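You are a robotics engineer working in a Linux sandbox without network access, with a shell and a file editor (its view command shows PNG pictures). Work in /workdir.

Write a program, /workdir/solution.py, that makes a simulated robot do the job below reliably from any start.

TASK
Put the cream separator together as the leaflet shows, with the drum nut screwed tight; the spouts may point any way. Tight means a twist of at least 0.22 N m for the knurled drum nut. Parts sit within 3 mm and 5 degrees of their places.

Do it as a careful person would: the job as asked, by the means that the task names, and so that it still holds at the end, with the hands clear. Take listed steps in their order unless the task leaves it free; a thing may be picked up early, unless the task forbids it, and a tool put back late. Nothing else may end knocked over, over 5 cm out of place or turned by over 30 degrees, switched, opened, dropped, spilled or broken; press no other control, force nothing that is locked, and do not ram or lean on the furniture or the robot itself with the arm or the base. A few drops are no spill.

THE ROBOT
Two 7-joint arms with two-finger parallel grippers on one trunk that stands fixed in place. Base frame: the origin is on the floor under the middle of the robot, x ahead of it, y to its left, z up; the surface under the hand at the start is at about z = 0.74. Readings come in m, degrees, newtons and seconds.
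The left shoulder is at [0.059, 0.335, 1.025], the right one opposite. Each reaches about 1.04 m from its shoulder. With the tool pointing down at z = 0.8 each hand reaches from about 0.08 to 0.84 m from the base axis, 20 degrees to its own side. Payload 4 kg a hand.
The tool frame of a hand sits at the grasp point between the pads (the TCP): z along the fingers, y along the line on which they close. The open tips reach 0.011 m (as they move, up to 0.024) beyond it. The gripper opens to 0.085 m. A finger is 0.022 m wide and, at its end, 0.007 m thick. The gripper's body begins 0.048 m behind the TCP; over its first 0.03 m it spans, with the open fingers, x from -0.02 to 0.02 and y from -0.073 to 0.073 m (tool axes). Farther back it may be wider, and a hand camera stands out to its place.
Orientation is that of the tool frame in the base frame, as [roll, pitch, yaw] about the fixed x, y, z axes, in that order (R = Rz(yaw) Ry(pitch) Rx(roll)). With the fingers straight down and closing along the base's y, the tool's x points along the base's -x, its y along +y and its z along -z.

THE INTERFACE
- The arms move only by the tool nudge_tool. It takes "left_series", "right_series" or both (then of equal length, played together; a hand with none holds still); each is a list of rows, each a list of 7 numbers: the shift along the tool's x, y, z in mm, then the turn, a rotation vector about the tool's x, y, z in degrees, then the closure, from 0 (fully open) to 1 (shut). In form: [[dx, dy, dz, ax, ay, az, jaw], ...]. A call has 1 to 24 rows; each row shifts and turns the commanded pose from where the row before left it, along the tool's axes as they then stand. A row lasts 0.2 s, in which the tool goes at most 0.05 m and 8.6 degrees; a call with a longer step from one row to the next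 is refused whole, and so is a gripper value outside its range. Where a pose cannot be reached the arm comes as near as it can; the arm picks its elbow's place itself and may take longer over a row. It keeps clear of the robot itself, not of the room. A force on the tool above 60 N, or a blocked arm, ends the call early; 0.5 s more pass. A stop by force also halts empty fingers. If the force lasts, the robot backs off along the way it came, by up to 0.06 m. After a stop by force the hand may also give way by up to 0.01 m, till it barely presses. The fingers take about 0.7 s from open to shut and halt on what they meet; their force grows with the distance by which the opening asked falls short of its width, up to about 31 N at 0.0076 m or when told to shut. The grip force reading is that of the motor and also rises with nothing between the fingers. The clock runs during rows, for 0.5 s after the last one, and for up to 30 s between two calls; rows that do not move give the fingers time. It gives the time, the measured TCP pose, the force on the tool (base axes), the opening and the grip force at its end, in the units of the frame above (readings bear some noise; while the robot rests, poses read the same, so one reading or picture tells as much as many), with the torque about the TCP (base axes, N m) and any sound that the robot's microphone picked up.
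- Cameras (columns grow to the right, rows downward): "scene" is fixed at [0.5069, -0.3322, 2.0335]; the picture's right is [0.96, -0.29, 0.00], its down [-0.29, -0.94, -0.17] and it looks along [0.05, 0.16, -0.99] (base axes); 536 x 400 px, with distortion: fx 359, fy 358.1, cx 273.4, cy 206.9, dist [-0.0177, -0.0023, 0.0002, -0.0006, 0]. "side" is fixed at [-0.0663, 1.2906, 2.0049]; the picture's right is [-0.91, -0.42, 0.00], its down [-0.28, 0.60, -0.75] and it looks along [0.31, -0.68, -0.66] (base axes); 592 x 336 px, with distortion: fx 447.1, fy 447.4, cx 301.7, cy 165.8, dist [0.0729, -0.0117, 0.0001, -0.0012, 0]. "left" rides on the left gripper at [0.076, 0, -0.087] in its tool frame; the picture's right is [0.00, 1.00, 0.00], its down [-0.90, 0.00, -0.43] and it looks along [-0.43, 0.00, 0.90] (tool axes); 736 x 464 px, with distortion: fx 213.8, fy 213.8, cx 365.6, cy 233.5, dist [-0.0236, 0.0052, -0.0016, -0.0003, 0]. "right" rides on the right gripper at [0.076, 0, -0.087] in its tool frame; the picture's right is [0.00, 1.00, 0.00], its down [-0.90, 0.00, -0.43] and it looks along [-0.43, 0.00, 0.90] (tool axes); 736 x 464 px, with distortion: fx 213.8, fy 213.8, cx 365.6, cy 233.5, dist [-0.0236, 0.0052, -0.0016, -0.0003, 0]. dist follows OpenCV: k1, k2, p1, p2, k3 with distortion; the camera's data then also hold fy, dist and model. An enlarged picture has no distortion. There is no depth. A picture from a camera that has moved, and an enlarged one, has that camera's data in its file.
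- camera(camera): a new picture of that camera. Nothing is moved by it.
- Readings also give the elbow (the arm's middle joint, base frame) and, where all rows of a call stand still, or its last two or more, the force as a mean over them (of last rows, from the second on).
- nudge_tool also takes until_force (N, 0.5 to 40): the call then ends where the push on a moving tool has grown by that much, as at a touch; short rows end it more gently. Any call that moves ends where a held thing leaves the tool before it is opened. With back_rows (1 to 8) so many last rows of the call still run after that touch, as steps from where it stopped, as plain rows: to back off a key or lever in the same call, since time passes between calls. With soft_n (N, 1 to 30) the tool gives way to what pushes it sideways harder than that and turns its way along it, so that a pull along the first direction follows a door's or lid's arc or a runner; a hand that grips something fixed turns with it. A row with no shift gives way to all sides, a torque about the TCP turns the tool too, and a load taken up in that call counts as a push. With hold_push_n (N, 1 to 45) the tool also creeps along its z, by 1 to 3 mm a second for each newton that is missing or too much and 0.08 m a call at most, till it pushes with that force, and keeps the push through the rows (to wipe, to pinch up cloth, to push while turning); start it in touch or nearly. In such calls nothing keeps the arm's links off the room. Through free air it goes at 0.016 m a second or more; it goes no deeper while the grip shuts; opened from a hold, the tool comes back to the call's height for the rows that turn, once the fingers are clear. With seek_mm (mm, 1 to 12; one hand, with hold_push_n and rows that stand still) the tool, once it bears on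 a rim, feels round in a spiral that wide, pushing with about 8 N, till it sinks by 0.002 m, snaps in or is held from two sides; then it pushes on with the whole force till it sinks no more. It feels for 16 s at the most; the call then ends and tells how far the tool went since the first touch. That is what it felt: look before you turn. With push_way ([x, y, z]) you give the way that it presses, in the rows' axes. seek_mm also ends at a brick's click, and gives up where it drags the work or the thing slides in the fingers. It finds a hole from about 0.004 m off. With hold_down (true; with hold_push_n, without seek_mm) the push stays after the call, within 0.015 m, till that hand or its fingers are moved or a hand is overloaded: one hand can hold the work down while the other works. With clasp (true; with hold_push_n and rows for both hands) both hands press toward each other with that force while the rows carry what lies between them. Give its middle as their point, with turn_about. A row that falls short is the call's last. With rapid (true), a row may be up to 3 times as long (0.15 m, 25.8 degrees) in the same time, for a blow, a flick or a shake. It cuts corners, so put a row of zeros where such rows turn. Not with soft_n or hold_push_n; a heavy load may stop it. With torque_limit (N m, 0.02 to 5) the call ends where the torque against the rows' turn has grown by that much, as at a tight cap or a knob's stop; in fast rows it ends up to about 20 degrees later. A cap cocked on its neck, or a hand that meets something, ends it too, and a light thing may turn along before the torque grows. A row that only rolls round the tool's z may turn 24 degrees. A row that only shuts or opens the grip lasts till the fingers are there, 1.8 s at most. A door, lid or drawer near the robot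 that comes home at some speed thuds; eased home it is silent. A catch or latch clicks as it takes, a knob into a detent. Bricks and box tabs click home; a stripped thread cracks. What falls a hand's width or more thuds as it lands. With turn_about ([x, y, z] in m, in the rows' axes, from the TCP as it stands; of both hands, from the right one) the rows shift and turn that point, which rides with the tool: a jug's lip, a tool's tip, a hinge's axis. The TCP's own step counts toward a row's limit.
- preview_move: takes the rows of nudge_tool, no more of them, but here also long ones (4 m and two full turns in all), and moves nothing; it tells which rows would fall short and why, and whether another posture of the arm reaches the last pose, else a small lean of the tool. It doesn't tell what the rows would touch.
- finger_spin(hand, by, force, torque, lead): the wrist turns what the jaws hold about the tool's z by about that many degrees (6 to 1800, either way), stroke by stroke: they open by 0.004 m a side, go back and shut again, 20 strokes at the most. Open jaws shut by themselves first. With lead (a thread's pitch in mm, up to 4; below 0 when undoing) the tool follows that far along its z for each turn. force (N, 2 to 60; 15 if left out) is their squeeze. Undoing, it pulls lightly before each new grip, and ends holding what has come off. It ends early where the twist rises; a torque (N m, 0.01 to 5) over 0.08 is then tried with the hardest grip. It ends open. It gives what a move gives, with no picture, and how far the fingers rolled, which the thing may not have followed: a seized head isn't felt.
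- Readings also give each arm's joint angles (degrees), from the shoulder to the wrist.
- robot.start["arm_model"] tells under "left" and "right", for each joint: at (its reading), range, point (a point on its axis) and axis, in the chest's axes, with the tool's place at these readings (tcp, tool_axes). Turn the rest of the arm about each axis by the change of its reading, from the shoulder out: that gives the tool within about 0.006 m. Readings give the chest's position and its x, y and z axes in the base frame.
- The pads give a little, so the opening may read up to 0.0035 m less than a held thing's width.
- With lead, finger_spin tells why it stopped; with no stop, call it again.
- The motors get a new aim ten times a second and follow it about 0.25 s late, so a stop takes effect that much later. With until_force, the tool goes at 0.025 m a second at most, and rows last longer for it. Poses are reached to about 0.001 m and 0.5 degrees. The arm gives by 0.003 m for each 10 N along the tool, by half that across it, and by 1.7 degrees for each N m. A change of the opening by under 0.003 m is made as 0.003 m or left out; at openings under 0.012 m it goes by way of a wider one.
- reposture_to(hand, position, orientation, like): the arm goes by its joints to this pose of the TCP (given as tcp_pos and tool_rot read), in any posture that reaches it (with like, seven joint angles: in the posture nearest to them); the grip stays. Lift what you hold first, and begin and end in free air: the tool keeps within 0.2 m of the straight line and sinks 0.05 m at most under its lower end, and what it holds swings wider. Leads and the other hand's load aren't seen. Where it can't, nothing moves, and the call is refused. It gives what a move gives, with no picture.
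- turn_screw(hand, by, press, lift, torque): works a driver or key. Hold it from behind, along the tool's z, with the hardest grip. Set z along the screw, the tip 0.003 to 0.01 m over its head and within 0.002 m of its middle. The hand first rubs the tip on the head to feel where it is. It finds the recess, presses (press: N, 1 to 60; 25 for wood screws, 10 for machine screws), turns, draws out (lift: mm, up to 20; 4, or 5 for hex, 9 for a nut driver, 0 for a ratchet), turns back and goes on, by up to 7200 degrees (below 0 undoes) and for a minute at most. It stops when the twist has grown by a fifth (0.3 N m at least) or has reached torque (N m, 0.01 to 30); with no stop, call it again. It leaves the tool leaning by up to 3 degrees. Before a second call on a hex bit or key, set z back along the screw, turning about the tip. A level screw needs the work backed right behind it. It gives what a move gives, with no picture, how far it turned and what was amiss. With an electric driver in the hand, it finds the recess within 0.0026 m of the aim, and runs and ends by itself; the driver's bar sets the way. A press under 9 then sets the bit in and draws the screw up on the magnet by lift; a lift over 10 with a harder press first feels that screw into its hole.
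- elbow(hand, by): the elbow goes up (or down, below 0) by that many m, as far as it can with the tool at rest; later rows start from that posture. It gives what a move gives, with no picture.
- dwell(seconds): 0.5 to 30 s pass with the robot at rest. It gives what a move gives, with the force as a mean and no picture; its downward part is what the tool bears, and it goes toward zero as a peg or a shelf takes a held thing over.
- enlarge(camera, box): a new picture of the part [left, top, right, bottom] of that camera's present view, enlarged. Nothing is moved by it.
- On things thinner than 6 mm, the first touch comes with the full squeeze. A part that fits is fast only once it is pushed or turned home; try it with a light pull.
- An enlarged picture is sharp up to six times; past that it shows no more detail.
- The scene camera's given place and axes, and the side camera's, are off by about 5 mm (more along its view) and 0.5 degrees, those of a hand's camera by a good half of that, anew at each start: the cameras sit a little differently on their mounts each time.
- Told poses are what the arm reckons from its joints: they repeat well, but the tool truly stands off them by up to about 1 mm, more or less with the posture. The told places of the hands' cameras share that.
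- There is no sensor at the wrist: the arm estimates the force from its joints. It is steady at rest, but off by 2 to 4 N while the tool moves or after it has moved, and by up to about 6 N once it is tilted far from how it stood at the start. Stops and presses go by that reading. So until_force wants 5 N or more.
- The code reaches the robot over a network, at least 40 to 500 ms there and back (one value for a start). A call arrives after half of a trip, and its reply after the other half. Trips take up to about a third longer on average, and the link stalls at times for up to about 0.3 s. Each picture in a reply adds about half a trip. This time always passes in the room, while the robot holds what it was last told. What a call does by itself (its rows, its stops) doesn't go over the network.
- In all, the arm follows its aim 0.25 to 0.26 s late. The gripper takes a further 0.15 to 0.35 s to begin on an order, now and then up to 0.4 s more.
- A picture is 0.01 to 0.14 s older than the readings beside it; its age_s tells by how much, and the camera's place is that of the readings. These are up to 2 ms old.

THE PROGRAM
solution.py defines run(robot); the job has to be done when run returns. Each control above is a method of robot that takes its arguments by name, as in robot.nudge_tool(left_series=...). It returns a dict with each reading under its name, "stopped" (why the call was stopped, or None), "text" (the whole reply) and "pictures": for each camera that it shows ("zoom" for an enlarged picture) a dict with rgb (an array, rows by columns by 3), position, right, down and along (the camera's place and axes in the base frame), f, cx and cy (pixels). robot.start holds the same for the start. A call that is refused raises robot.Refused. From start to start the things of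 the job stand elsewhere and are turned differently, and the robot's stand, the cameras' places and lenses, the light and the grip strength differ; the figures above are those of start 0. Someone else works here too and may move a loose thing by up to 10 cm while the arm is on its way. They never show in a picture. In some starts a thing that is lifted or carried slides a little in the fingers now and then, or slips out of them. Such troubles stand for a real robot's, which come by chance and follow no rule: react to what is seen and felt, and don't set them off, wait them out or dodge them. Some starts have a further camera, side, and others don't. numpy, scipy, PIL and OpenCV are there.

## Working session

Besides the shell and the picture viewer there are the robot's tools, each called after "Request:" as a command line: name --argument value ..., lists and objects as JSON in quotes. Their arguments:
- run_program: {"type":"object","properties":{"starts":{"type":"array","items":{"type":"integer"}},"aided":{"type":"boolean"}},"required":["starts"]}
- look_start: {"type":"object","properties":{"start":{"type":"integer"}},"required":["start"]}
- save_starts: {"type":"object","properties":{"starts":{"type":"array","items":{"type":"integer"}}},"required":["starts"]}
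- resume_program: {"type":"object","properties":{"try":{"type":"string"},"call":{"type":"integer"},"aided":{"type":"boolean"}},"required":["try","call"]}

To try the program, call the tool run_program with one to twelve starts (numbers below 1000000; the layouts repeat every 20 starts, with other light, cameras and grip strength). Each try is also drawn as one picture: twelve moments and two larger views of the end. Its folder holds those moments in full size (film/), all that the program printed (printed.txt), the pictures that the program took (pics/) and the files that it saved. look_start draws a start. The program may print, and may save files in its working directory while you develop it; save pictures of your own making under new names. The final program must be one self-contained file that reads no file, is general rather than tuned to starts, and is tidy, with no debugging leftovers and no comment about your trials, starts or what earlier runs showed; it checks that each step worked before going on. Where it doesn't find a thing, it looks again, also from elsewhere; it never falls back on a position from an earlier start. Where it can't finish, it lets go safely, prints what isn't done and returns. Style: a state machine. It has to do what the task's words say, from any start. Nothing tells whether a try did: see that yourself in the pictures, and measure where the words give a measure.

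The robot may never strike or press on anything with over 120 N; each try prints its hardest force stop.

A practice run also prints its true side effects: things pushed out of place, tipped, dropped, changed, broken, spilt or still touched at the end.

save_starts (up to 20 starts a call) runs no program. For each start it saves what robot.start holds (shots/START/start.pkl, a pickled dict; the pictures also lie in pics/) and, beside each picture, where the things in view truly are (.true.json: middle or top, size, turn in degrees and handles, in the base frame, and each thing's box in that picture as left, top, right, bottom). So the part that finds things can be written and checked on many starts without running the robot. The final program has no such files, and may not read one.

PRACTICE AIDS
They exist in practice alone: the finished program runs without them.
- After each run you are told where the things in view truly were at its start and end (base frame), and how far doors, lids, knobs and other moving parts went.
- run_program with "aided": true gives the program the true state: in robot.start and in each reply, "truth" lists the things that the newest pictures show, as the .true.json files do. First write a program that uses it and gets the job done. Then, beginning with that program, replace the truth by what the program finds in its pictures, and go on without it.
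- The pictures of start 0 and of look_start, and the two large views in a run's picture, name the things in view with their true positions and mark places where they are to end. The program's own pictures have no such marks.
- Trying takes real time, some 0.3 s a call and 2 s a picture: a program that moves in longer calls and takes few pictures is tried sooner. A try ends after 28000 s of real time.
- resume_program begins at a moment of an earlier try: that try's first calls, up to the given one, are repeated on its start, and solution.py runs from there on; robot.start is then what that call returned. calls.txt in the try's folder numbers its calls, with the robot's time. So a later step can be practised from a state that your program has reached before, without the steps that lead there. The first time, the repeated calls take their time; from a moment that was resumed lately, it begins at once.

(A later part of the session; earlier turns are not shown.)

```bash
cd /workdir; sed -n 121,400p src/35_find.py
```

```text
    return np.array(turns), *np.swapaxes(edges, 0, 1)


def likely_poses(view, shape, terrain):
    """Poses, however turned, in which a shape on the terrain best fits a view's edges; best first.

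    The picture is searched tile by tile, since a shape looks nearly the same all over a tile.
    """
    tile, margin, eye = 24, 100, view.camera()[0]
    stride = max(2.5 * MM * view.focal / (eye[2] - TABLE), 2.5)
    angles = np.arange(8) * np.pi / 4
    matches = np.maximum(view.field @ np.float32([np.cos(angles), np.sin(angles)]), 0) ** 2
    matches = cv2.GaussianBlur(cv2.dilate(matches, np.ones((int(stride) | 1,) * 2, np.uint8)), (0, 0), stride / 2)
    cells = (np.array(view.open.shape) / stride).astype(int)
    matches = np.pad(matches[np.ix_(*[np.int32(np.arange(n) * stride) for n in cells])].transpose(2, 0, 1),
                     ((0, 0), (margin, margin), (margin, margin)))
    windows = np.lib.stride_tricks.sliding_window_view(matches, (tile, tile), axis=(1, 2))
    turns, points, directions = aspects(shape)
    found = []
    for row, column, rise in product(*[range(0, n, tile) for n in cells], (0, 0.035, 0.075, 0.12, 0.17)):
        pixel = (np.array([column, row]) + tile / 2) * stride
        ray = view.rays(pixel)
        frame = swing(UP, -ray)
        upward = (frame @ turns)[:, 2, 2:]
        heights = TABLE + rise + (shape.outline[:, 0] * np.sqrt(1.0001 - upward ** 2)
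                                  - (shape.outline[:, 1] - shape.height / 2) * upward).max(axis=1)
        middles = eye + ray * ((eye[2] - heights) / max(-ray[2], 0.2))[:, None]
        if eye[2] - heights.max() < 0.07 or terrain.lack(middles[:1], 50, 0) + heights[0] < TABLE + rise - 0.02:
            continue
        starts = middles[:, None] + points @ frame.T
        normals = doubled(view.normals(starts, starts + 0.2 * MM * directions @ frame.T))
        bins = np.int32(np.round(np.arctan2(normals[..., 1], normals[..., 0]) * 4 / np.pi)) % 8
        corners = np.int32(np.round(view.project(starts)[..., ::-1] / stride)) + margin - tile // 2
        corners = np.clip(corners, 0, np.array(windows.shape[1:3]) - 1)
        scores = windows[bins, corners[..., 0], corners[..., 1]].mean(axis=1).reshape(len(turns), -1)
        for number in np.argsort(-scores.max(axis=1))[:5]:
            ray = view.rays((np.array([column, row]) + divmod(scores[number].argmax(), tile)[::-1]) * stride)
            middle = eye + ray * (eye[2] - heights[number]) / max(-ray[2], 0.2)
            axes = swing(UP, -ray) @ turns[number]
            found.append((scores[number].max(), Thing(shape, middle - shape.height / 2 * axes[:, 2], axes)))
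    return [thing for _, thing in sorted(found, key=lambda pair: -pair[0])]


def at_rest(thing, eye):
    """The thing on the table in the nearest of its resting poses, on the same line of sight."""
    tilt = min(thing.shape.resting_tilts(), key=lambda tilt: abs(tilt - thing.tilt))
    axis = turn(heading_of(thing.axes[:, 2]) * UP) @ turn([0, tilt, 0]) @ UP
    thing, ray = thing.turned(swing(thing.axes[:, 2], axis)), thing.middle - eye
    return Thing(thing.shape, thing.place + ray * (TABLE - thing.lowest) / ray[2], thing.axes)


def sight_resting(view, thing, others, doubt):
    """A sighting of a thing that rests on a level top."""
    lying = thing.shape is TAP or 1 < thing.tilt < 179
    return Sighting(view, [thing], others, spread(doubt, doubt, 0.5, about_z=doubt * lying), thing.middle)


def sight_anyhow(view, shape, others, terrain):
    """Sightings of a shape that may lie in any way among known things; best first."""
    others = [thing for thing in others if len(thing.shape.circles)]
    view, eye, sightings = view.without(others), view.camera()[0], []
    upright = [Thing(shape, place) for place in Plan(view).round_things(shape, 0.0, 3)]
    for thing in upright + likely_poses(view, shape, terrain)[:40]:
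        frame = swing(UP, unit(eye - thing.middle))
        near = [other for other in others if apart(other, thing) < 0.2]
        rough = Sighting(view, [thing], near, spread(2, 2, 12, 8, 8, 6), thing.middle, frame)
        if rough.support < 0.4:
            continue
        propped = Sighting(view, rough.things, near, spread(1, 1, 5, 3, 3, 2), rough.thing.middle, frame)
        propped.support -= 0.06
        for seen in (propped, sight_resting(view, at_rest(rough.thing, eye), near, 2)):
            points = seen.thing.to_base(shape.probe)
            beneath = terrain.lack(points * [1, 1, 0], 6, 0)
            if seen is propped:
                possible = beneath > TABLE + 4 * MM and terrain.lack(points, 6, 0) > -0.015
            else:
                possible = not any(other.shape.holds(other.to_own(points)).mean() > 0.02 for other in near)
            seen.support -= off_paint(view, seen.thing) / 2
            if possible and seen.support > 0.55 and seen.count > 25 and seen.thing.lowest > TABLE - 0.01:
                sightings.append(seen)
    return sorted(sightings, key=merit, reverse=True)


def right_way_round(view, thing):
    """Settles which face of a nut or a float is up: the nut's bore is chamfered at its foot."""
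    facing = unit(thing.to_own(view.camera()[0]) - thing.shape.height / 2 * UP)[2]
    if thing.shape is NUT and abs(facing) > 0.55:
        rings = np.array([ring(radius * MM, NUT.height * (facing > 0), 24)[0] for radius in (9.2, 11.5)])
        inner, outer = np.log(np.float32(sample(view.rgb, view.project(thing.to_base(rings)))).sum(-1) + 20)
        wrong = (np.median(abs(inner - outer)) > 0.25) == (facing > 0)
    else:
        wrong = thing.shape is FLOAT and thing.tilt > 90
    return thing.flipped() if wrong else thing


def lying_tap(middle, heading):
    """The tap on the table, where it rests on collar and head; `heading` is from head to tip."""
    along = unit(-level(heading) - 0.055 * UP)
    across = unit(np.cross(along, UP))
    place = np.array([*middle[:2], TABLE + 9.6 * MM]) - TAP_MIDDLE * along
    return Thing(TAP, place, np.stack([np.cross(across, along), across, along], axis=1))


def sight_taps(view, others=()):
    """All sightings of the lying tap, a dark T on a lighter ground."""
    plan, sightings = Plan(view, TABLE + 10 * MM), []
    light = np.float32(plan.rgb.max(axis=-1))
    dark = np.clip(1.6 - 2 * light / (np.median(light[plan.open > 0]) + 1), 0, 1)
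    inside = np.vstack([patch(-59, -45, -19, 19), patch(-43, 58, -3, 3), patch(40, 56, -6, 6)])
    outside = np.vstack([patch(-33, 30, 12, 18), patch(-33, 30, -18, -12), patch(-72, -69, -19, 19)])
    for score, middle, heading in plan.stencil(dark, inside, outside, np.arange(0, 360, 8), 0.5):
        seen = Sighting(view, [lying_tap(middle, heading)], others, spread(2, 2, about_z=3), middle)
        seen.support = (seen.support + 2 * score) / 3 + 0.05
        if seen.support > 0.72 and seen.count > 45:
            sightings.append(seen)
    return sightings


def with_nozzle_found(view, thing):
    """A spout turned so that its nozzle lies on the strip that is least like wood."""
    tip = thing.shape.boxes[0, 1, 0] / MM
    inside = patch(70, tip - 4, -8, 8)
    outside = np.vstack([patch(74, tip, 21, 24), patch(74, tip, -24, -21)])
    turns = thing.axes @ turn(np.arange(0, 360, 3)[:, None] * UP)

    def unlike_wood(flat):
        points = thing.place + np.c_[flat, np.full(len(flat), 0.014)] @ turns.transpose(0, 2, 1)
        pixels = view.project(points)
        unlike = np.linalg.norm(tint(sample(view.rgb, pixels)) - view.arm.wood, axis=-1)
        return np.where(sample(view.open, pixels)[..., 0], np.minimum(unlike, 0.4), 0.15).mean(axis=1)

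    score = unlike_wood(inside) - unlike_wood(outside)
    return Thing(thing.shape, thing.place, turns[score.argmax()]), score.max()


def wood_tint(plans):
    """The commonest warm tint in some plans."""
    tints = np.vstack([tint(plan.rgb[plan.open > 0][::5]) for plan in plans])
    counts, reds, blues = np.histogram2d(*tints.T, bins=45, range=[[0, 0.9], [-1.2, -0.3]])
    red, blue = np.unravel_index(cv2.GaussianBlur(counts, (0, 0), 1.5).argmax(), counts.shape)
    return np.array([reds[red], blues[blue]]) + 0.01


def sight_leaflet(view):
    """The leaflet, found by the pale strip along its foot; None if the view doesn't show it."""
    plan = Plan(view)
    pale = np.clip((tint(plan.rgb) - view.arm.wood) @ [-0.5, 1.0] / 0.45, 0, 1)
    ends = np.vstack([patch(2, 14, 222, 280), patch(2, 14, -280, -222)])
    outside = np.vstack([patch(-14, -3, -205, 205), ends, ends, ends])
    for _, place, heading in plan.stencil(pale, patch(2, 14, -205, 205), outside,
                                          np.arange(-30, 31, 2), 0.62):
        return Thing(LEAFLET, place, turn(heading * UP) @ turn([0, 30, 0]))
    return None


def drying_board(cones):
    """The board with its three by three pegs, from the cones that are on it."""
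    places = np.array([cone.place for cone in cones]) * [1, 1, 0]
    gaps = (places[:, None] - places).reshape(-1, 3)
    gaps = gaps[abs(np.linalg.norm(gaps, axis=1) - PEG_PITCH) < 0.005]
    axes = turn(heading_of(level(4 * heading_of(gaps)).sum(axis=0)) / 4 * UP)
    return [Thing(PEG, place + TABLE * UP, axes) for place in places]


def sort_out(sightings, spare=0):
    """Groups the sightings by thing, best first, and drops those whose room a better one takes.

    Of each shape it keeps as many as there are, and `spare` more.
    """
    groups, kept = [], []
    for seen in sorted(sightings, key=merit, reverse=True):
        for group in groups:
            if group[0].thing.shape is seen.thing.shape and apart(group[0].thing, seen.thing) < 0.015:
                group.append(seen)
                break
        else:
            groups.append([seen])
    for group in sorted(groups, key=lambda group: -sum(map(merit, group))):
        thing, rivals = group[0].thing, [other[0].thing for other in kept]
        if sum(rival.shape is thing.shape for rival in rivals) < max(ORDER.count(thing.shape), 1) + spare and all(
                apart(thing, rival) > 0.7 * (thing.shape.radius + rival.shape.radius) for rival in rivals):
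            kept.append(group)
    return kept


def calibrate(arm, groups):
    """Finds how a hand camera sits, from groups of sightings of one resting thing each."""
    groups = [[s for s in group if s.view.arm is arm] for group in groups]
    groups = [group for group in groups if group]
    views = list({id(s.view): s.view for group in groups for s in group}.values())
    doubt = np.r_[spread(3, 3, 3, 0.3, 0.3, 0.3), np.tile([0.5 * MM], 3 * len(views)),
                  np.tile([0.02, 0.02, 0.5 * MM], len(groups))]
    normal, right = np.eye(len(doubt)), np.zeros(len(doubt))
    for number, group in enumerate(groups):
        for seen in group:
            points = seen.points + [*group[0].thing.place[:2], seen.height]

            def misses(change):
                pixels = seen.view.project(points + change[6:], change[:6])
                return seen.targets - (pixels * seen.normals).sum(-1)

            now = misses(np.zeros(9))
            slopes = np.array([(now - misses(step)) / 1e-4 for step in np.eye(9) * 1e-4])
            own = np.r_[0:6, 6 + 3 * views.index(seen.view) + np.arange(3),
                        6 + 3 * (len(views) + number) + np.arange(3)]
            slopes = np.vstack([slopes, slopes[6:]]) * doubt[own, None]
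            normal[np.ix_(own, own)] += slopes @ slopes.T
            right[own] += slopes @ now
    arm.mount = (np.linalg.solve(normal, right) * doubt)[:6]
```

```bash
cd /workdir; cat src/40_plan.py
```

```text
# ---------------------------------------------------------------- planning

class Terrain:
    """The heights of what stands on the table, the walls behind and beside it, and the other hand."""
    CELL = 2 * MM
    CORNER = np.array([-0.1, -1.1])

    def __init__(self, things, walls, hand=None):
        self.heights, self.grown = np.full((750, 1000), TABLE, np.float32), {}
        for thing in things:
            cloud = thing.to_base(thing.shape.cloud)
            np.maximum.at(self.heights, self.cells(cloud), np.float32(cloud[:, 2]))
        self.walls, self.hand = walls, None if hand is None else KDTree(hand)

    def cells(self, points):
        cells = np.int32((points[..., :2] - self.CORNER) / self.CELL)
        return np.clip(cells[..., 0], 0, 749), np.clip(cells[..., 1], 0, 999)

    def lack(self, points, beside, below):
        """By how much each set of points must rise to keep these margins, given in mm."""
        if beside not in self.grown:
            size = 2 * round(beside * MM / self.CELL) + 1
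            form = cv2.MORPH_ELLIPSE if size < 20 else cv2.MORPH_RECT
            self.grown[beside] = cv2.dilate(self.heights, cv2.getStructuringElement(form, (size, size)))
        return (self.grown[beside][self.cells(points)] + below * MM - points[..., 2]).max(axis=-1)

    def barred(self, points):
        """Which sets of points reach into a wall or close to the other hand."""
        barred = ((points[..., 0] > self.walls[0]) | (points[..., 1] < self.walls[1])).any(axis=-1)
        if self.hand is not None:
            gaps = self.hand.query(points[..., ::5, :], distance_upper_bound=0.025)[0]
            barred |= np.isfinite(gaps).any(axis=-1)
        return barred


def posed(points, places, axes):
    return places[..., None, :] + points @ np.swapaxes(axes, -1, -2)


def burden(arm, terrain, places, axes, openings, headroom, drop=0.0):
    """How awkward tool poses are (infinitely so if impossible), and by how much they must rise.

    The pads are at the first opening and the rest at the second. The arm has to reach
    `headroom` higher as well, and a pose may rise by `drop` to come clear.
    """
    ease = np.minimum(arm.ease(places, axes), arm.ease(places + headroom * UP, axes))
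    cost, rise, near = np.full(len(places), np.inf), np.zeros(len(places)), ease > 0
    if near.any():
        pads = posed(hand_points(openings[0])[0], places[near], axes[near])
        body = posed(hand_points(openings[1])[1], places[near], axes[near])
        forearm = terrain.lack(arm.forearm(places[near], axes[near]), 45, 60)
        lack = np.max([terrain.lack(pads, 2, 1), terrain.lack(body, 4, 3), forearm], axis=0).clip(0)
        tight = 0.4 * (terrain.lack(pads, 8, 1) > lack + MM) + 0.8 * (terrain.lack(body, 14, 9) > lack)
        roll = arm.posture(places[near], axes[near])[3]
        value = tight + 40 * lack + 3 * (1 - np.minimum(ease[near], 1)) ** 2 + (roll / 130) ** 2
        cost[near] = np.where((lack > drop + 0.3 * MM) | terrain.barred(body), np.inf, value)
        rise[near] = lack
    return cost, rise


class Grip:
    """How a shape is taken. All arguments are in mm.

    The pads close to `width` on the point at `height`, which is on the axis or else on the wall
    at radius `rim`. They reach up to `depth` past that point but stay above `floor`, and open
    by `gap` to come and go. The part may be let go up to `drop` over its seat. From `entry`
    over its seat on, it has to be lined up exactly. A soft part is pressed in by `squeeze` only.
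    On the seat the hand must be free to turn by `sweep` degrees to both sides. A part that is
    pinched by a sloping wall tips by `cock` degrees.
    """

    def __init__(self, width, height, depth, gap, floor=None, entry=0, rim=0, drop=0, squeeze=99,
                 sweep=0, cock=0):
        self.width, self.height, self.depth, self.entry, self.rim, self.drop = (
            np.array([width, height, depth, entry, rim, drop]) * MM)
        self.floor = None if floor is None else floor * MM
        self.opening = min((width + gap) * MM, FULL_OPENING)
        self.closed, self.sweep, self.cock = max(width - squeeze, 0) * MM, sweep, cock
        self.loose = min(self.opening, self.width + 10 * MM)

    def fits(self, reading):
        """Whether an opening reads as it does on the part; the pads give a little."""
        return max(self.width - 4.5 * MM, self.width / 2) < reading < self.width + 2.5 * MM

    def loads(self, shape):
        """The ways to hold a shape: its pose in the tool frame, and the tool's lean from its axis.

        A grip without a floor may be made from any side on which the open hand is clear.
        """
        leans = range(-165, 181, 15) if self.floor is None else (0, 10, 20, 30, 40, 50, 58, -10, -20)
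        for lean, side in product(leans, (-1, 1) if self.rim else (0,)):
            axes, angle, depth = attitude(0, lean), np.radians(abs(lean)), self.depth
            if self.floor is not None:
                depth = min(depth, (self.height - self.floor - 0.011 * np.sin(angle)) / np.cos(angle))
            place = self.height * UP + side * self.rim * axes[:, 1] + (depth - tip_reach(self.width)) * axes[:, 2]
            load = Thing(shape, np.zeros(3)).seen_from(place, axes)
            if depth >= 2.5 * MM and (self.floor is not None or not hand_touches(
                    load.to_base(shape.cloud), self.opening, 0.4 * MM)):
                yield load, lean

    def closed_on(self, load):
        """Where a load is once the fingers have closed."""
        pivot = load.to_base((self.height - self.depth) * UP) * [1, 0.5, 1]
        rotation = turn([np.sign(-load.place[1]) * self.cock, 0, 0])
        return Thing(load.shape, pivot + rotation @ (load.place - pivot), rotation @ load.axes)


GRIPS = {
    DRUM_BASE: Grip(16, height=62, depth=16, gap=24, floor=40, entry=9, sweep=45),
    DISTRIBUTOR: Grip(23, height=38, depth=15, gap=20, floor=20, entry=83),
    DISC: Grip(57, height=0.5, depth=6, gap=16, floor=-11, entry=42, drop=30),
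    PARTING_CONE: Grip(33.5, height=23, depth=7, gap=18, floor=14, entry=26, squeeze=5),
    HOOD: Grip(75, height=33, depth=8, gap=10, floor=18, entry=18),
    NUT: Grip(33.5, height=12, depth=10, gap=18, floor=3, entry=14, sweep=45),
    SKIM_SPOUT: Grip(4.5, height=29, depth=8, gap=8.5, floor=19, entry=7, rim=62.5),
    CREAM_SPOUT: Grip(4.5, height=28, depth=12, gap=9.5, floor=13, entry=7, rim=62),
    CHAMBER: Grip(4.5, height=61, depth=14, gap=14, floor=42, entry=7, rim=62),
    FLOAT: Grip(52, height=14, depth=8, gap=16, floor=4, entry=6, drop=4),
    BOWL: Grip(4.5, height=89, depth=16, gap=20, floor=66, entry=7, rim=98),
    TAP: Grip(42, height=112.4, depth=0, gap=18, entry=18),
}
STEM_GRIPS = [Grip(8.4, height, depth=0, gap=14) for height in (36, 46, 56, 68, 80, 88)]
# Further grips, for parts that have fallen.
RESCUE_GRIPS = {
    DRUM_BASE: [Grip(16, height=33, depth=12, gap=24), Grip(16, height=76, depth=8, gap=24)],
    DISTRIBUTOR: [Grip(23, height=28, depth=8, gap=20), Grip(23, height=50, depth=7, gap=20)],
    DISC: [Grip(57, height=0.5, depth=6, gap=16), Grip(10, height=16, depth=5, gap=11, rim=14, drop=30, cock=23)],
    PARTING_CONE: [Grip(57, height=0.5, depth=6, gap=16, squeeze=5), Grip(33.5, height=23, depth=6, gap=18, squeeze=5)],
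    HOOD: [Grip(75, height=14, depth=8, gap=10)],
    NUT: [Grip(33.5, height=8, depth=4, gap=18)],
    SKIM_SPOUT: [Grip(4.5, height=1.5, depth=3, gap=10, rim=56.5)],
    CREAM_SPOUT: [Grip(4.5, height=1.5, depth=3, gap=10, rim=56.5)],
    CHAMBER: [Grip(9.5, height=12, depth=6, gap=14, rim=59.3)],
    FLOAT: [Grip(52, height=10, depth=5, gap=16)],
    BOWL: [],
}
HEADINGS = np.arange(-180.0, 180.0, 5.0)
RETREAT = 0.09  # How far a hand keeps back before and after a handover.
HANDOVER = 6.0  # About what a handover costs.


class Move:
    """A way to handle a part; `load` is the part's pose in the tool frame.

    It ends on the part's seat with the tool's axes as `put`, or with the part at `spot`. That is
    in the air if the other hand takes the part over there for the move `onward`. With neither
    of the two, the end is chosen once the part is in the hand.
    """

    def __init__(self, cost, arm, grip, load, put=None, spot=None, onward=None):
        self.cost, self.arm, self.grip, self.load = cost, arm, grip, load
        self.put, self.spot, self.onward = put, spot, onward


def cheapest(moves):
    """The possible ones of some moves, the least awkward first."""
    return sorted((move for move in moves if np.isfinite(move.cost)), key=lambda move: move.cost)


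def holding(thing, load):
    """The tool's pose at which a load is where a thing is."""
    axes = thing.axes @ load.axes.T
    return thing.place - axes @ load.place, axes


def seat_burden(arm, load, axes, goal, terrain, top):
    grip = GRIPS[load.shape]
    return burden(arm, terrain, goal - axes @ load.place, axes, (grip.width + 4 * MM, grip.loose),
                  top + 0.015 - goal[2], grip.drop)[0]


def take_burden(arm, part, grip, load, lean, terrain):
    """The tool's places and axes all round a part for a way of holding it, and their burdens."""
    axes = part.axes @ attitude(HEADINGS, lean)
    places, cost = part.place - axes @ load.place, np.full(len(axes), np.inf)
    level_jaws = (abs(axes[:, 2, 1]) < 0.22) & (axes[:, 2, 2] < -0.4)
    cost[level_jaws] = burden(arm, terrain, places[level_jaws], axes[level_jaws], (grip.opening,) * 2, 0.08)[0]
    return places, axes, cost + 4 * abs(axes[:, 2, 1])


def seating_moves(arm, part, goal, terrains, top):
    """For each way of holding a part, the best move that brings it straight to its seat."""
    grip = GRIPS[part.shape]
    for load, lean in grip.loads(part.shape):
        places, axes, take = take_burden(arm, part, grip, load, lean, terrains[0])
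        if np.isinf(take).all():
            continue
        ends, span = attitude(HEADINGS, lean), grip.sweep // 5
        put = seat_burden(arm, load, ends, goal, terrains[1], top)
        put = np.max([np.roll(put, k) for k in range(-span, span + 1)], axis=0)
        total = take[:, None] + put + abs(wrap(tool_heading(axes)[:, None] - HEADINGS)) / 400
        first, second = np.unravel_index(total.argmin(), total.shape)
        yield Move(total[first, second] + abs(lean) / 50 + 0.3 * (lean < 0), arm, grip,
                   part.seen_from(places[first], axes[first]), ends[second])


def all_loads(shape):
    return [(grip, load, lean) for grip in (GRIPS[shape], *RESCUE_GRIPS[shape]) for load, lean in grip.loads(shape)]


def pick_ups(arm, part, terrain):
    """For each way of holding a part, however it lies, the best move that only picks it up."""
    for grip, load, lean in all_loads(part.shape):
        places, axes, cost = take_burden(arm, part, grip, load, lean, terrain)
        best = cost.argmin()
        yield Move(cost[best] + 3 * (1 + axes[best, 2, 2]) + bool(grip.cock), arm, grip,
                   part.seen_from(places[best], axes[best]))


def free_places(shape, terrain):
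    """Places on the table with room for an upright shape."""
    middles = np.mgrid[0.38:0.72:0.03, -0.5:0.38:0.03].reshape(2, -1).T
    places = np.c_[middles, np.full(len(middles), TABLE)]
    points = shape.probe[np.hypot(*shape.probe[:, :2].T) < shape.radius + MM]
    return places[terrain.lack(places[:, None] + points, 25, 0) < 2 * MM]


class Stands:
    """Upright poses in which a part can be left, each with the cost of going on from there."""

    def __init__(self, spots, terrain):
        poses = [(cost, Thing(spot.shape, spot.place, turn(heading * UP)))
                 for cost, spot in spots for heading in HEADINGS[::3]]
        poses = [(cost, thing) for cost, thing in poses if thing.shape not in NOZZLES
                 or terrain.lack(thing.to_base(thing.shape.probe), 12, 0) < 2 * MM]
        self.costs, self.things, self.terrain = [c for c, _ in poses], [t for _, t in poses], terrain

    def move(self, arm, grip, load):
        """The best move that leaves a load standing."""
        if not self.things:
            return Move(np.inf, arm, grip, load)
        axes = np.array([thing.axes for thing in self.things]) @ load.axes.T
        places = np.array([thing.place for thing in self.things]) - axes @ load.place
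        cost = self.costs + 2 * (1 + axes[:, 2, 2]) + burden(
            arm, self.terrain, places, axes, (grip.width + 4 * MM, grip.opening), 0.06, grip.drop)[0]
        return Move(cost.min(), arm, grip, load, spot=self.things[cost.argmin()])


def passes_by(grip, load, other_grip, other_load):
    """Whether an open hand comes to its load along its fingers, clear of that and of the other hand."""
    place, axes = holding(load, other_load)
    other = place + np.vstack(hand_points(other_grip.width)) @ axes.T
    backs = np.array([0, 0.01, 0.02, 0.035, 0.05, 0.07])[:, None, None] * UP
    return not (hand_touches(other + backs, grip.opening, 3 * MM)
                or hand_touches(load.to_base(load.shape.probe) + backs, grip.opening, 0.4 * MM))


def handovers(giver, taker, grip, load, stands):
    """Moves that pass a load in the air to the other hand, which can then leave it standing."""
    random, terrain = np.random.default_rng(0), stands.terrain
    axes = Rotation.from_quat(random.normal(size=(6000, 4))).as_matrix()
    places = random.uniform([0.38, -0.2, 0.88], [0.66, 0.2, 1.15], (6000, 3))

    def ease(arm, places, axes):
        return np.min([arm.ease(places, axes), arm.ease(places - RETREAT * axes[..., 2], axes),
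                       0.6 - 3 * arm.outward * axes[:, 1, 2], np.ones(len(axes))], axis=0)

    def clear(points, places, axes):
        return terrain.lack(posed(points[::7], places, axes), 20, 40) < 0

    easy = ease(giver, places, axes) > 0.5
    easy[easy] = clear(giver.body(load), places[easy], axes[easy])
    places, axes = places[easy], axes[easy]
    cost = 3 * (1 - ease(giver, places, axes)) + 3 * (places[:, 2] - TABLE)
    for other_grip, other_load, _ in all_loads(load.shape):
        onward = stands.move(taker, other_grip, other_load)
        for azimuth in range(0, 360, 15) if np.isfinite(onward.cost) and not other_grip.cock else ():
            turned = Thing(load.shape, other_load.place, other_load.axes @ turn(azimuth * UP))
            shift, rotation = holding(load, turned)
            if rotation[2, 2] > 0.3 or not (passes_by(other_grip, turned, grip, load)
                                            and passes_by(grip, load, other_grip, turned)):
                continue
            ends, end_axes = places + axes @ shift, axes @ rotation
            room = ease(taker, ends, end_axes)
            usable = room > 0.3
            usable[usable] = clear(taker.body(None), ends[usable], end_axes[usable])
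            total = np.where(usable, cost + 3 * (1 - room), np.inf) + onward.cost + rotation[2, 2]
            for best in np.argsort(total)[:2]:
                yield Move(total[best], giver, grip, load, spot=load.carried(places[best], axes[best]),
                           onward=Move(onward.cost, taker, other_grip, turned))


def tap_load(grip, heading, lean):
    """The lying tap in a tool that has it between the pads; heading 0 is toward the tip."""
    tap, axes, slant = lying_tap((0, 0), 0), attitude(heading, lean), np.sin(np.radians(lean))
    tips = tap.to_base(grip.height * UP) + 0.0105 * slant * level(heading)
    tips[2] = TABLE + 2 * MM + 0.011 * abs(slant)
    return tap.seen_from(tips - tip_reach(grip.width) * axes[:, 2], axes)


def tap_moves(arms, tap, goal, terrains):
    """Moves that stand the tap in its socket, or else first lay it down where that can be done.

    The first terrain is the present one, the second the one in which the bowl is on.
    """
    middles = np.mgrid[0.42:0.74:0.04, -0.48:0.4:0.04].reshape(2, -1).T
    spots = [lying_tap(middle, heading) for middle in middles for heading in range(-120, 121, 15)]
    lack = terrains[0].lack(np.array([spot.to_base(TAP.probe) for spot in spots]), 30, 0)
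    taps = [tap] + [spot for spot, rise in zip(spots, lack) if rise < 2 * MM]
    places, turns = np.array([t.place for t in taps]), np.array([t.axes for t in taps])

    def costs(arm, terrain, grip, load, which=slice(None)):
        axes = turns[which] @ load.axes.T
        return burden(arm, terrain, places[which] - axes @ load.place, axes, (grip.opening,) * 2, 0.06)[0]

    onward, grip = np.full(len(taps), np.inf), GRIPS[TAP]
    for arm, lean in product(arms, (45, 50, 55)):
        load, axes = tap_load(grip, 0, lean), attitude(HEADINGS, lean - 93)
        put = seat_burden(arm, load, axes, goal, terrains[1], goal[2] + 0.11)
        total = costs(arm, terrains[1], grip, load) + put.min()
        onward = np.minimum(onward, total)
        yield Move(total[0], arm, grip, load, axes[put.argmin()])
    onward += np.linalg.norm(places - tap.place, axis=1)
    good = 1 + np.argsort(onward[1:])[:300]
    for arm, grip, heading, lean in product(arms, STEM_GRIPS, (0, 180), range(-24, 49, 12)):
        load = tap_load(grip, heading, lean)
        take = costs(arm, terrains[0], grip, load, [0])[0]
        if len(good) and np.isfinite(take):
            total = take + costs(arm, terrains[0], grip, load, good) + onward[good] + abs(lean) / 50
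            yield Move(total.min() + 1.5, arm, grip, load, spot=taps[good[total.argmin()]])


def arch(arm, terrain, points, start, end, bulge):
    """Tool poses from over one pose to over another, as low as keeps the hand's points clear.

    The wrist's angles change evenly on the way, so that it meets none of their limits.
    `bulge` takes the wrist aside (x, y) and bends it (twist, bend) in the middle of the way.
    """
    def need(places, turns):
        return places[:, 2] + np.maximum(terrain.lack(posed(points, places, turns), 14, 14),
                                         terrain.lack(arm.forearm(places, turns), 45, 65))

    ends, end_axes = np.array([start[0], end[0]]), np.array([start[1], end[1]])
    wrists, *angles = arm.posture(ends, end_axes)
    length = max(np.linalg.norm(wrists[1] - wrists[0]), np.linalg.norm(ends[1] - ends[0]))
    count = int((length + 2 * np.linalg.norm(bulge[:2])) / 0.04
                + (abs(np.diff(angles)).max() + 2 * np.linalg.norm(bulge[2:])) / 12) + 2
    hump = np.sin(np.linspace(0, np.pi, count))[:, None]
    wrists = np.linspace(*wrists, count) + hump * [*bulge[:2], 0]
    out = (wrists - arm.shoulder) * [1, 1, 0]
    radii = np.linalg.norm(out, axis=1, keepdims=True)
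    wrists += unit(out) * np.maximum(min(radii[0, 0], radii[-1, 0], 0.3) - radii, 0)
    for _ in range(3):
        angles = np.transpose(arm.posture(wrists[[0, -1]] + WRIST_TO_TCP * end_axes[..., 2], end_axes)[1:])
        places, turns = arm.poses(wrists, np.linspace(*angles, count) + hump * [*bulge[2:], 0])
        needs, between = need(places, turns), (places[1:] + places[:-1]) / 2
        steps = np.max([needs[:-1], needs[1:], need(between, turns[1:]), need(between, turns[:-1])], axis=0)
        needs = np.max([np.r_[steps, 0], np.r_[0, steps], places[:, 2]], axis=0)
        needs = np.minimum(np.maximum.accumulate(needs), np.maximum.accumulate(needs[::-1])[::-1])
        wrists[:, 2] += needs - places[:, 2]
        places[:, 2] = needs
    return places, turns


def route(arm, terrain, start, end, load):
    """Waypoints of an arch that the arm can follow with a load, or None if there is none."""
    points = arm.body(load)
    ends = min(arm.ease(*start), arm.ease(*end))
    random, best = np.random.default_rng(0), (-np.inf, np.zeros(4), None)
    for number in range(90):
        bulge = random.normal(size=4) * [0.1, 0.14, 25, 20] * min(number, 1)
        bulge = bulge if number < 45 else best[1] + bulge / 3
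        places, turns = arch(arm, terrain, points, start, end, bulge)
        ease = arm.ease(places, turns).min() - terrain.barred(posed(points, places[1:-1], turns[1:-1])).any()
        best = max(best, (ease, bulge, list(zip(places, turns))), key=lambda option: option[0])
        if ease > min(0.3, ends - 0.1):
            break
    return best[2] if best[0] > min(-0.05, ends - 0.1) else None
```

```bash
cd /workdir; sed -n 1,380p src/50_job.py
```

```text
# ---------------------------------------------------------------- the job

# Camera place, heading and lean of each view of the table.
SURVEY = {
    "left": [(0.5, 0.25, 1.21, 0, 0), (0.62, 0.2, 1.21, 0, 25), (0.5, 0.22, 1.08, -70, 5),
             (0.46, 0.28, 1.08, 60, 5)],
    "right": [(0.5, -0.52, 1.21, 0, 0), (0.62, -0.52, 1.21, 0, 25), (0.62, -0.15, 1.21, 0, 25),
              (0.5, -0.15, 1.21, 0, 0), (0.52, -0.2, 1.12, 75, 5), (0.52, -0.3, 1.12, -60, 5)],
}
PITCH = 2 * MM
TIGHT, TWIST_NOISE = 0.25, 0.1  # N m
MIDDLE = np.array([0.5, -0.1, TABLE])
PATIENCE = 14


class State(Enum):
    SURVEY = auto()
    CHOOSE = auto()
    TAKE = auto()
    LIFT = auto()
    CARRY = auto()
    FIT = auto()
    SCREW = auto()
    CHECK = auto()
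    RECOVER = auto()
    SEARCH = auto()
    SET_DOWN = auto()
    HAND_OVER = auto()
    LAY = auto()
    FINISH = auto()
    END = auto()


def camera_pose(x, y, z, heading, lean):
    axes = attitude(heading, lean)
    return np.array([x, y, z]) - axes @ CAMERA_PLACE, axes


def surroundings(things, margin=0.008):
    """Points round the visible edges of things, for a picture that takes them all in."""
    points = np.vstack([thing.to_base(thing.shape.probe) for thing in things])
    return np.vstack([points + offset for offset in margin * level(np.arange(0.0, 360.0, 90.0))])


class Job:
    """The state machine: each state is a method that returns the next state."""

    def __init__(self, robot):
        self.robot, self.readings = robot, dict(robot.start)
        self.arms = [Arm(robot, self.readings, side) for side in HANDS]
        self.stack, self.loose, self.fixed = [], [], []
        self.walls = FIELD[1, 0], FIELD[0, 1]
        self.part = self.move = None
        self.lost_at, self.stack_lost = MIDDLE, False
        self.setbacks, self.trouble = 0, "too many tries"

    def run(self, state=State.SURVEY):
        while state is not State.END:
            try:
                state = getattr(self, state.name.lower())()
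            except (Trouble, self.robot.Refused) as trouble:
                self.setbacks, self.trouble, state = self.setbacks + 1, str(trouble), State.RECOVER
            if self.setbacks > PATIENCE and state is not State.END:
                state = State.FINISH

    # ---- what is known of the table

    def things(self, without=()):
        return [t for t in (*self.stack, *self.loose, *self.fixed) if t not in without]

    def terrain(self, without=(), hand=None):
        return Terrain(self.things(without), self.walls, hand)

    def other(self, arm):
        return self.arms[arm is self.arms[0]]

    def near(self, thing, without=()):
        """The things that may hide a part of this one."""
        return [t for t in self.things([thing, *without]) if apart(t, thing) < 0.22 and len(t.shape.circles)]

    def seat(self, shape=None):
        """Where the foot of a part, or of the next, belongs: on the axis of the part that guides it."""
        shape, height = STEPS[ORDER.index(shape) if shape else len(self.stack)]
        guide = self.stack[-1]
        if shape in (DISC, PARTING_CONE):
            guide = self.stack[ORDER.index(DISTRIBUTOR)]
        elif shape in (HOOD, NUT):
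            guide = self.stack[ORDER.index(DRUM_BASE)]
        elif shape is SKIM_SPOUT:
            guide = self.stack[0]
        elif shape is BOWL:
            guide = self.stack[ORDER.index(CHAMBER)]
        return np.array([*guide.place[:2], TABLE + height * MM])

    def stack_top(self):
        return max(thing.place[2] + thing.shape.height for thing in self.stack)

    def shift_stack(self, shift):
        for thing in self.stack:
            thing.place[:2] += shift[:2]

    def missing(self):
        """The shapes of which not all are known."""
        known = [thing.shape for thing in self.things()] + [arm.load.shape for arm in self.arms if arm.load]
        return [shape for shape in dict.fromkeys(ORDER) if known.count(shape) < ORDER.count(shape)]

    def rim(self):
        """The highest wide part of the separator."""
        return max(self.stack, key=lambda thing: (thing.shape.radius > 0.06, thing.place[2]))

    def forget(self, thing):
        self.lost_at = thing.middle
        self.loose = [other for other in self.loose if other is not thing]

    # ---- moving

    def rest_pose(self, arm):
        return np.array([0.33, 0.5 * arm.outward, 1.13]), attitude(30 * arm.outward, 0)

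    def follow_route(self, arm, place, axes, step=0.045):
        """Takes the tool over a pose by a clear way; it ends as low as is clear of everything."""
        other = self.other(arm)
        terrain = self.terrain(hand=posed(other.body(other.load), other.place, other.axes))
        waypoints = route(arm, terrain, (arm.place, arm.axes), (place, axes), arm.load)
        if waypoints is None:
            raise Trouble(f"the {arm.side} arm has no clear way")
        stopped = arm.move(*waypoints, step=step)
        if not stopped and abs(arm.swivel()) > 35:
            arm.call("elbow", hand=arm.side, by=0.2)
        if not stopped and not arm.is_at(*waypoints[-1], 0.004, 2):
            stopped = arm.move(waypoints[-1], step=step)
        if stopped or not arm.is_at(*waypoints[-1], 0.006, 3):
            raise Trouble(f"the {arm.side} arm did not get where it was sent: {stopped or 'it fell short'}")

    def parked(self, arm):
        return arm.is_at(*self.rest_pose(arm), 0.05, 30)

    def park(self, arm):
        if not self.parked(arm):
            self.follow_route(arm, *self.rest_pose(arm))

    def travel(self, arm, place, axes, step=0.045):
        """Follows a route, after the other hand has made room."""
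        self.park(self.other(arm))
        self.follow_route(arm, place, axes, step)

    def feel_down(self, arm, place, axes, force=8.0, slow=0.012):
        """Lines the tool up over a pose and lowers it there; tells whether a touch ended that."""
        height = arm.place[2] - place[2]
        lined = (place + max(height - 0.002, 0) * UP, axes)
        close = (place + np.clip(height - 0.002, 0, slow) * UP, axes)
        poses = [*line((arm.place, arm.axes), lined, 0.003, 1.0), *line(lined, close, 0.02),
                 *line(close, (place, axes), 0.002)]
        return arm.play(arm.rows(poses), until_force=force) is not None

    def rise(self, arm, height, step=0.02):
        stopped = arm.move((arm.place + height * UP, arm.axes), step=step)
        if stopped:
            raise Trouble(f"the {arm.side} hand was stopped as it rose: {stopped}")

    # ---- states

    def survey(self):
        """Looks the table over, finds all things, and learns how the hand cameras sit."""
        left, right = self.arms
        right.repose(*self.rest_pose(right))
        left.repose(*camera_pose(*SURVEY["left"][0]))
        plans = []
        for arm in self.arms:
            for pose in SURVEY[arm.side]:
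                self.travel(arm, *camera_pose(*pose))
                plans.append(Plan(arm.look()))
            arm.wood = wood_tint([plan for plan in plans if plan.view.arm is arm])
        shapes = [shape for shape in dict.fromkeys([*ORDER, STAND]) if shape is not TAP]
        groups = sort_out([seen for plan in plans for shape in shapes for seen in sight_round_things(
            plan, shape, [PEG_SHELF if shape in (DISC, PARTING_CONE) else 0.0])])
        for arm in self.arms:
            calibrate(arm, groups)
        groups += sort_out([seen for plan in plans for seen in sight_taps(plan.view)])
        for group in groups:
            self.enter(group)
        self.fixed += drying_board([thing for thing in self.loose if thing.shape in (DISC, PARTING_CONE)])
        leaflet = next(filter(None, (sight_leaflet(plan.view) for plan in plans[1:])), None)
        if leaflet:
            self.fixed.append(leaflet)
        cloud = np.vstack([thing.to_base(thing.shape.probe) for thing in self.things()])
        self.walls = (cloud[:, 0].max() + 0.02, cloud[:, 1].min() - 0.05)
        return State.SEARCH if self.missing() else State.CHOOSE

    def enter(self, group):
        """Notes the thing of a group of sightings."""
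        seen, shape = group[0], group[0].thing.shape
        thing = seen.thing
        if shape is not TAP:
            start = Thing(shape, [*thing.place[:2], seen.height])
            thing = Sighting(seen.view, [start], [], spread(4, 4)).thing
        if shape in (SKIM_SPOUT, CREAM_SPOUT):
            thing = max((with_nozzle_found(s.view, s.thing) for s in group), key=lambda pair: pair[1])[0]
            thing.place = np.array([*thing.place[:2], seen.height])
        {MOTOR: self.stack, STAND: self.fixed}.get(shape, self.loose).append(thing)

    def choose(self):
        """Picks the next part, and the hand and the grip for it."""
        if len(self.stack) == len(STEPS):
            return State.FINISH
        if not self.stack:
            return State.SEARCH
        shape = ORDER[len(self.stack)]
        if shape is BOWL and TAP not in self.missing() and self.setbacks < 4:
            # A tap that the seated bowl would put out of reach is moved beforehand.
            self.part = next(thing for thing in self.loose if thing.shape is TAP)
            self.move = self.best_move(self.part)
            if self.move and self.move.spot:
                return State.TAKE
        parts = [thing for thing in self.loose if thing.shape is shape]
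        if not parts:
            return State.SEARCH
        for part in sorted(parts, key=lambda part: (bool(self.peg_at(part)), apart(part, self.stack[0]))):
            self.part, self.move = part, self.best_move(part) or self.best_rescue(part)
            if self.move:
                return State.TAKE
        self.forget(self.part)
        raise Trouble(f"no hand can bring the {shape.name} to its place")

    def peg_at(self, thing):
        return next((peg for peg in self.fixed if peg.shape is PEG and apart(peg, thing) < 0.012), None)

    def terrain_round(self, part):
        """The terrain for taking a part, in which only its nozzle is in the way."""
        nozzle = [Thing(NOZZLES[part.shape], part.place, part.axes)] if part.shape in NOZZLES else []
        return Terrain([*self.things([part]), *nozzle], self.walls)

    def best_move(self, part):
        """The least awkward move of a part to its seat for which the arm also finds its way."""
        now = self.terrain_round(part)
        if part.shape is TAP:
            others = [thing for thing in self.things([part]) if thing.shape is not BOWL]
            then, goal = Terrain([*others, Thing(BOWL, self.seat(BOWL))], self.walls), self.seat(TAP)
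            moves = list(tap_moves(self.arms, part, goal, (now, then)))
        else:
            then, goal = self.terrain([part]), self.seat()
            moves = [move for arm in self.arms
                     for move in seating_moves(arm, part, goal, (now, then), self.stack_top())]
        for move in moves:
            move.cost += 0.4 * self.parked(move.arm)
        for move in cheapest(moves)[:8]:
            load, (place, axes) = move.load, holding(part, move.load)
            end = holding(move.spot, load) if move.spot else (goal - move.put @ load.place, move.put)
            if route(move.arm, now if move.spot else then, (place + 0.012 * UP, axes), end, load):
                return move
        return None

    def stands(self, part):
        """Where a part can be left upright and then be taken in the usual way."""
        shape, terrain, spots = part.shape, self.terrain([part]), []
        for place in sorted(free_places(shape, terrain), key=lambda place: np.linalg.norm(place - MIDDLE)):
            spot = Thing(shape, place)
            if len(spots) < 8 and all(apart(spot, other) > 0.07 for _, other in spots):
                moves = cheapest(move for arm in self.arms for move in seating_moves(
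                    arm, spot, self.seat(shape), (terrain, terrain), self.stack_top()))
                if moves or shape is DISC:
                    spots.append((moves[0].cost if moves else 2 * HANDOVER, spot))
        if shape is DISC:
            # A disc can be gripped by its rim only on a peg.
            taken = [self.peg_at(thing) for thing in self.loose if thing is not part]
            spots += [(0.0, Thing(DISC, peg.place + PEG_SHELF * UP))
                      for peg in self.fixed if peg.shape is PEG and peg not in taken]
        return Stands(spots, terrain)

    def best_ending(self, arm, grip, load, start, stands):
        """The best move that leaves a load standing, or passes it to the other hand for that."""
        moves, taker = [stands.move(arm, grip, load)], self.other(arm)
        if moves[0].cost > HANDOVER:
            moves += handovers(arm, taker, grip, load, stands)
        for move in cheapest(moves)[:8]:
            end = holding(move.spot, load)
            if move.onward:
                place, axes = holding(move.spot, move.onward.load)
                terrain = self.terrain([self.part], posed(arm.body(load), *end))
                if not route(taker, terrain, self.rest_pose(taker), (place - RETREAT * axes[:, 2], axes), None):
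                    continue
            if route(arm, stands.terrain, start, end, load):
                return move
        return None

    def best_rescue(self, part):
        """The best way to pick up a part that has to be stood upright before it can be seated."""
        if part.shape is TAP:
            return None
        terrain, stands = self.terrain_round(part), self.stands(part)
        moves = cheapest(move for arm in self.arms for move in pick_ups(arm, part, terrain))[:30]
        for move in moves:
            move.cost += min(stands.move(move.arm, move.grip, move.grip.closed_on(move.load)).cost, HANDOVER)
        for move in cheapest(moves)[:10]:
            place, axes = holding(part, move.load)
            if self.best_ending(move.arm, move.grip, move.grip.closed_on(move.load),
                                (place + 0.012 * UP, axes), stands):
                return move
        return None

    def see_part(self, arm, doubt):
        """Measures the part where it rests, to within `doubt` mm."""
        part, view = self.part, arm.look(surroundings([self.part]))
        if part.shape is TAP or abs(part.shape.resting_tilts() - part.tilt).min() < 0.2:
            seen = sight_resting(view, part, self.near(part), doubt)
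            seen.thing.place[2] = part.place[2]
        else:
            seen = Sighting(view, [part], self.near(part), doubt * spread(1, 1, 1, 1, 1), part.middle, part.axes)
        if seen.support < 0.55 or seen.count * seen.support < 14:
            self.forget(part)
            raise Trouble(f"the {part.shape.name} is not where it was")
        thing = right_way_round(view, seen.thing)
        part.place, part.axes = thing.place, thing.axes
        if thing is not seen.thing:
            raise Trouble(f"the {part.shape.name} lies the other way round")

    def take(self):
        """Goes to the part, measures it on the way down, and grips it."""
        arm, part, load, grip = self.move.arm, self.part, self.move.load, self.move.grip
        arm.opening = grip.opening
        place, axes = holding(part, load)
        self.travel(arm, place + 0.03 * UP, axes)
        self.see_part(arm, 4)
        for height in (0.0,) if self.move.put is not None else (0.011, 0.0):
            place, axes = holding(part, load)
            if self.feel_down(arm, place + height * UP, axes, slow=0.0):
                raise Trouble(f"the fingers met something on their way to the {part.shape.name}")
            self.see_part(arm, 2)
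        place, axes = holding(part, load)
        if abs((place - arm.place) @ axes[:, 1]) > 0.7 * MM or not arm.is_at(place, axes, 1.5 * MM, 2):
            arm.move((place, axes))
        load = part.seen_from(arm.place, arm.axes)
        arm.grip(grip.closed)
        if not grip.fits(arm.width):
            raise Trouble(f"the grip on the {part.shape.name} reads {arm.width:.4f} m")
        arm.load = grip.closed_on(load)
        self.loose.remove(part)
        return State.LIFT

    def lift(self):
        """Lifts the part off what it rests on, and sends it on its way."""
        move, arm, shape = self.move, self.move.arm, self.part.shape
        threaded = apart(arm.held, self.stack[0]) < 0.01
        if shape is NUT and threaded and arm.held.tilt < 4 and self.gap(arm) < 0.009:
            return State.SCREW
        self.rise(arm, max(0.012, threaded * (GRIPS[shape].entry + 0.012 - self.gap(arm))), step=0.004)
        if not move.grip.fits(arm.width):
            raise Trouble(f"the {shape.name} did not come up with the hand")
        if move.put is not None:
            return State.CARRY
        return State.LAY if shape is TAP else State.SET_DOWN

    def seated_pose(self, arm, axes):
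        """The tool's pose, turned about as `axes`, at which the load stands upright on its seat."""
        axes = swing(axes @ arm.load.axes[:, 2], UP) @ axes
        return self.seat() - axes @ arm.load.place, axes

    def carry(self):
        """Brings the part over the separator."""
        arm = self.move.arm
        place, axes = self.seated_pose(arm, self.move.put)
        if self.part.shape is BOWL:
            # Over its seat the bowl hides the separator, so that is measured from beside it.
            aside = np.array([*self.seat()[:2], place[2]])
            if arm.ease(aside + 0.03 * UP, axes) > 0:
                self.travel(arm, aside, axes, step=0.03)
                self.measure(arm, 1.5)
                place, axes = self.seated_pose(arm, self.move.put)
        self.travel(arm, place, axes, step=0.03)
        return State.FIT

    def set_down(self):
        """Measures how a part hangs in the fingers, and decides how it is stood upright."""
        arm = self.move.arm
        self.check_load(arm, arm.look(surroundings([arm.held], 0.01)), 1.5)
        move = self.best_ending(arm, self.move.grip, arm.load, (arm.place, arm.axes), self.stands(self.part))
        if not move:
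            self.put_away(arm)
            raise Trouble(f"the {self.part.shape.name} cannot be stood upright from this grip")
        self.move = move
```

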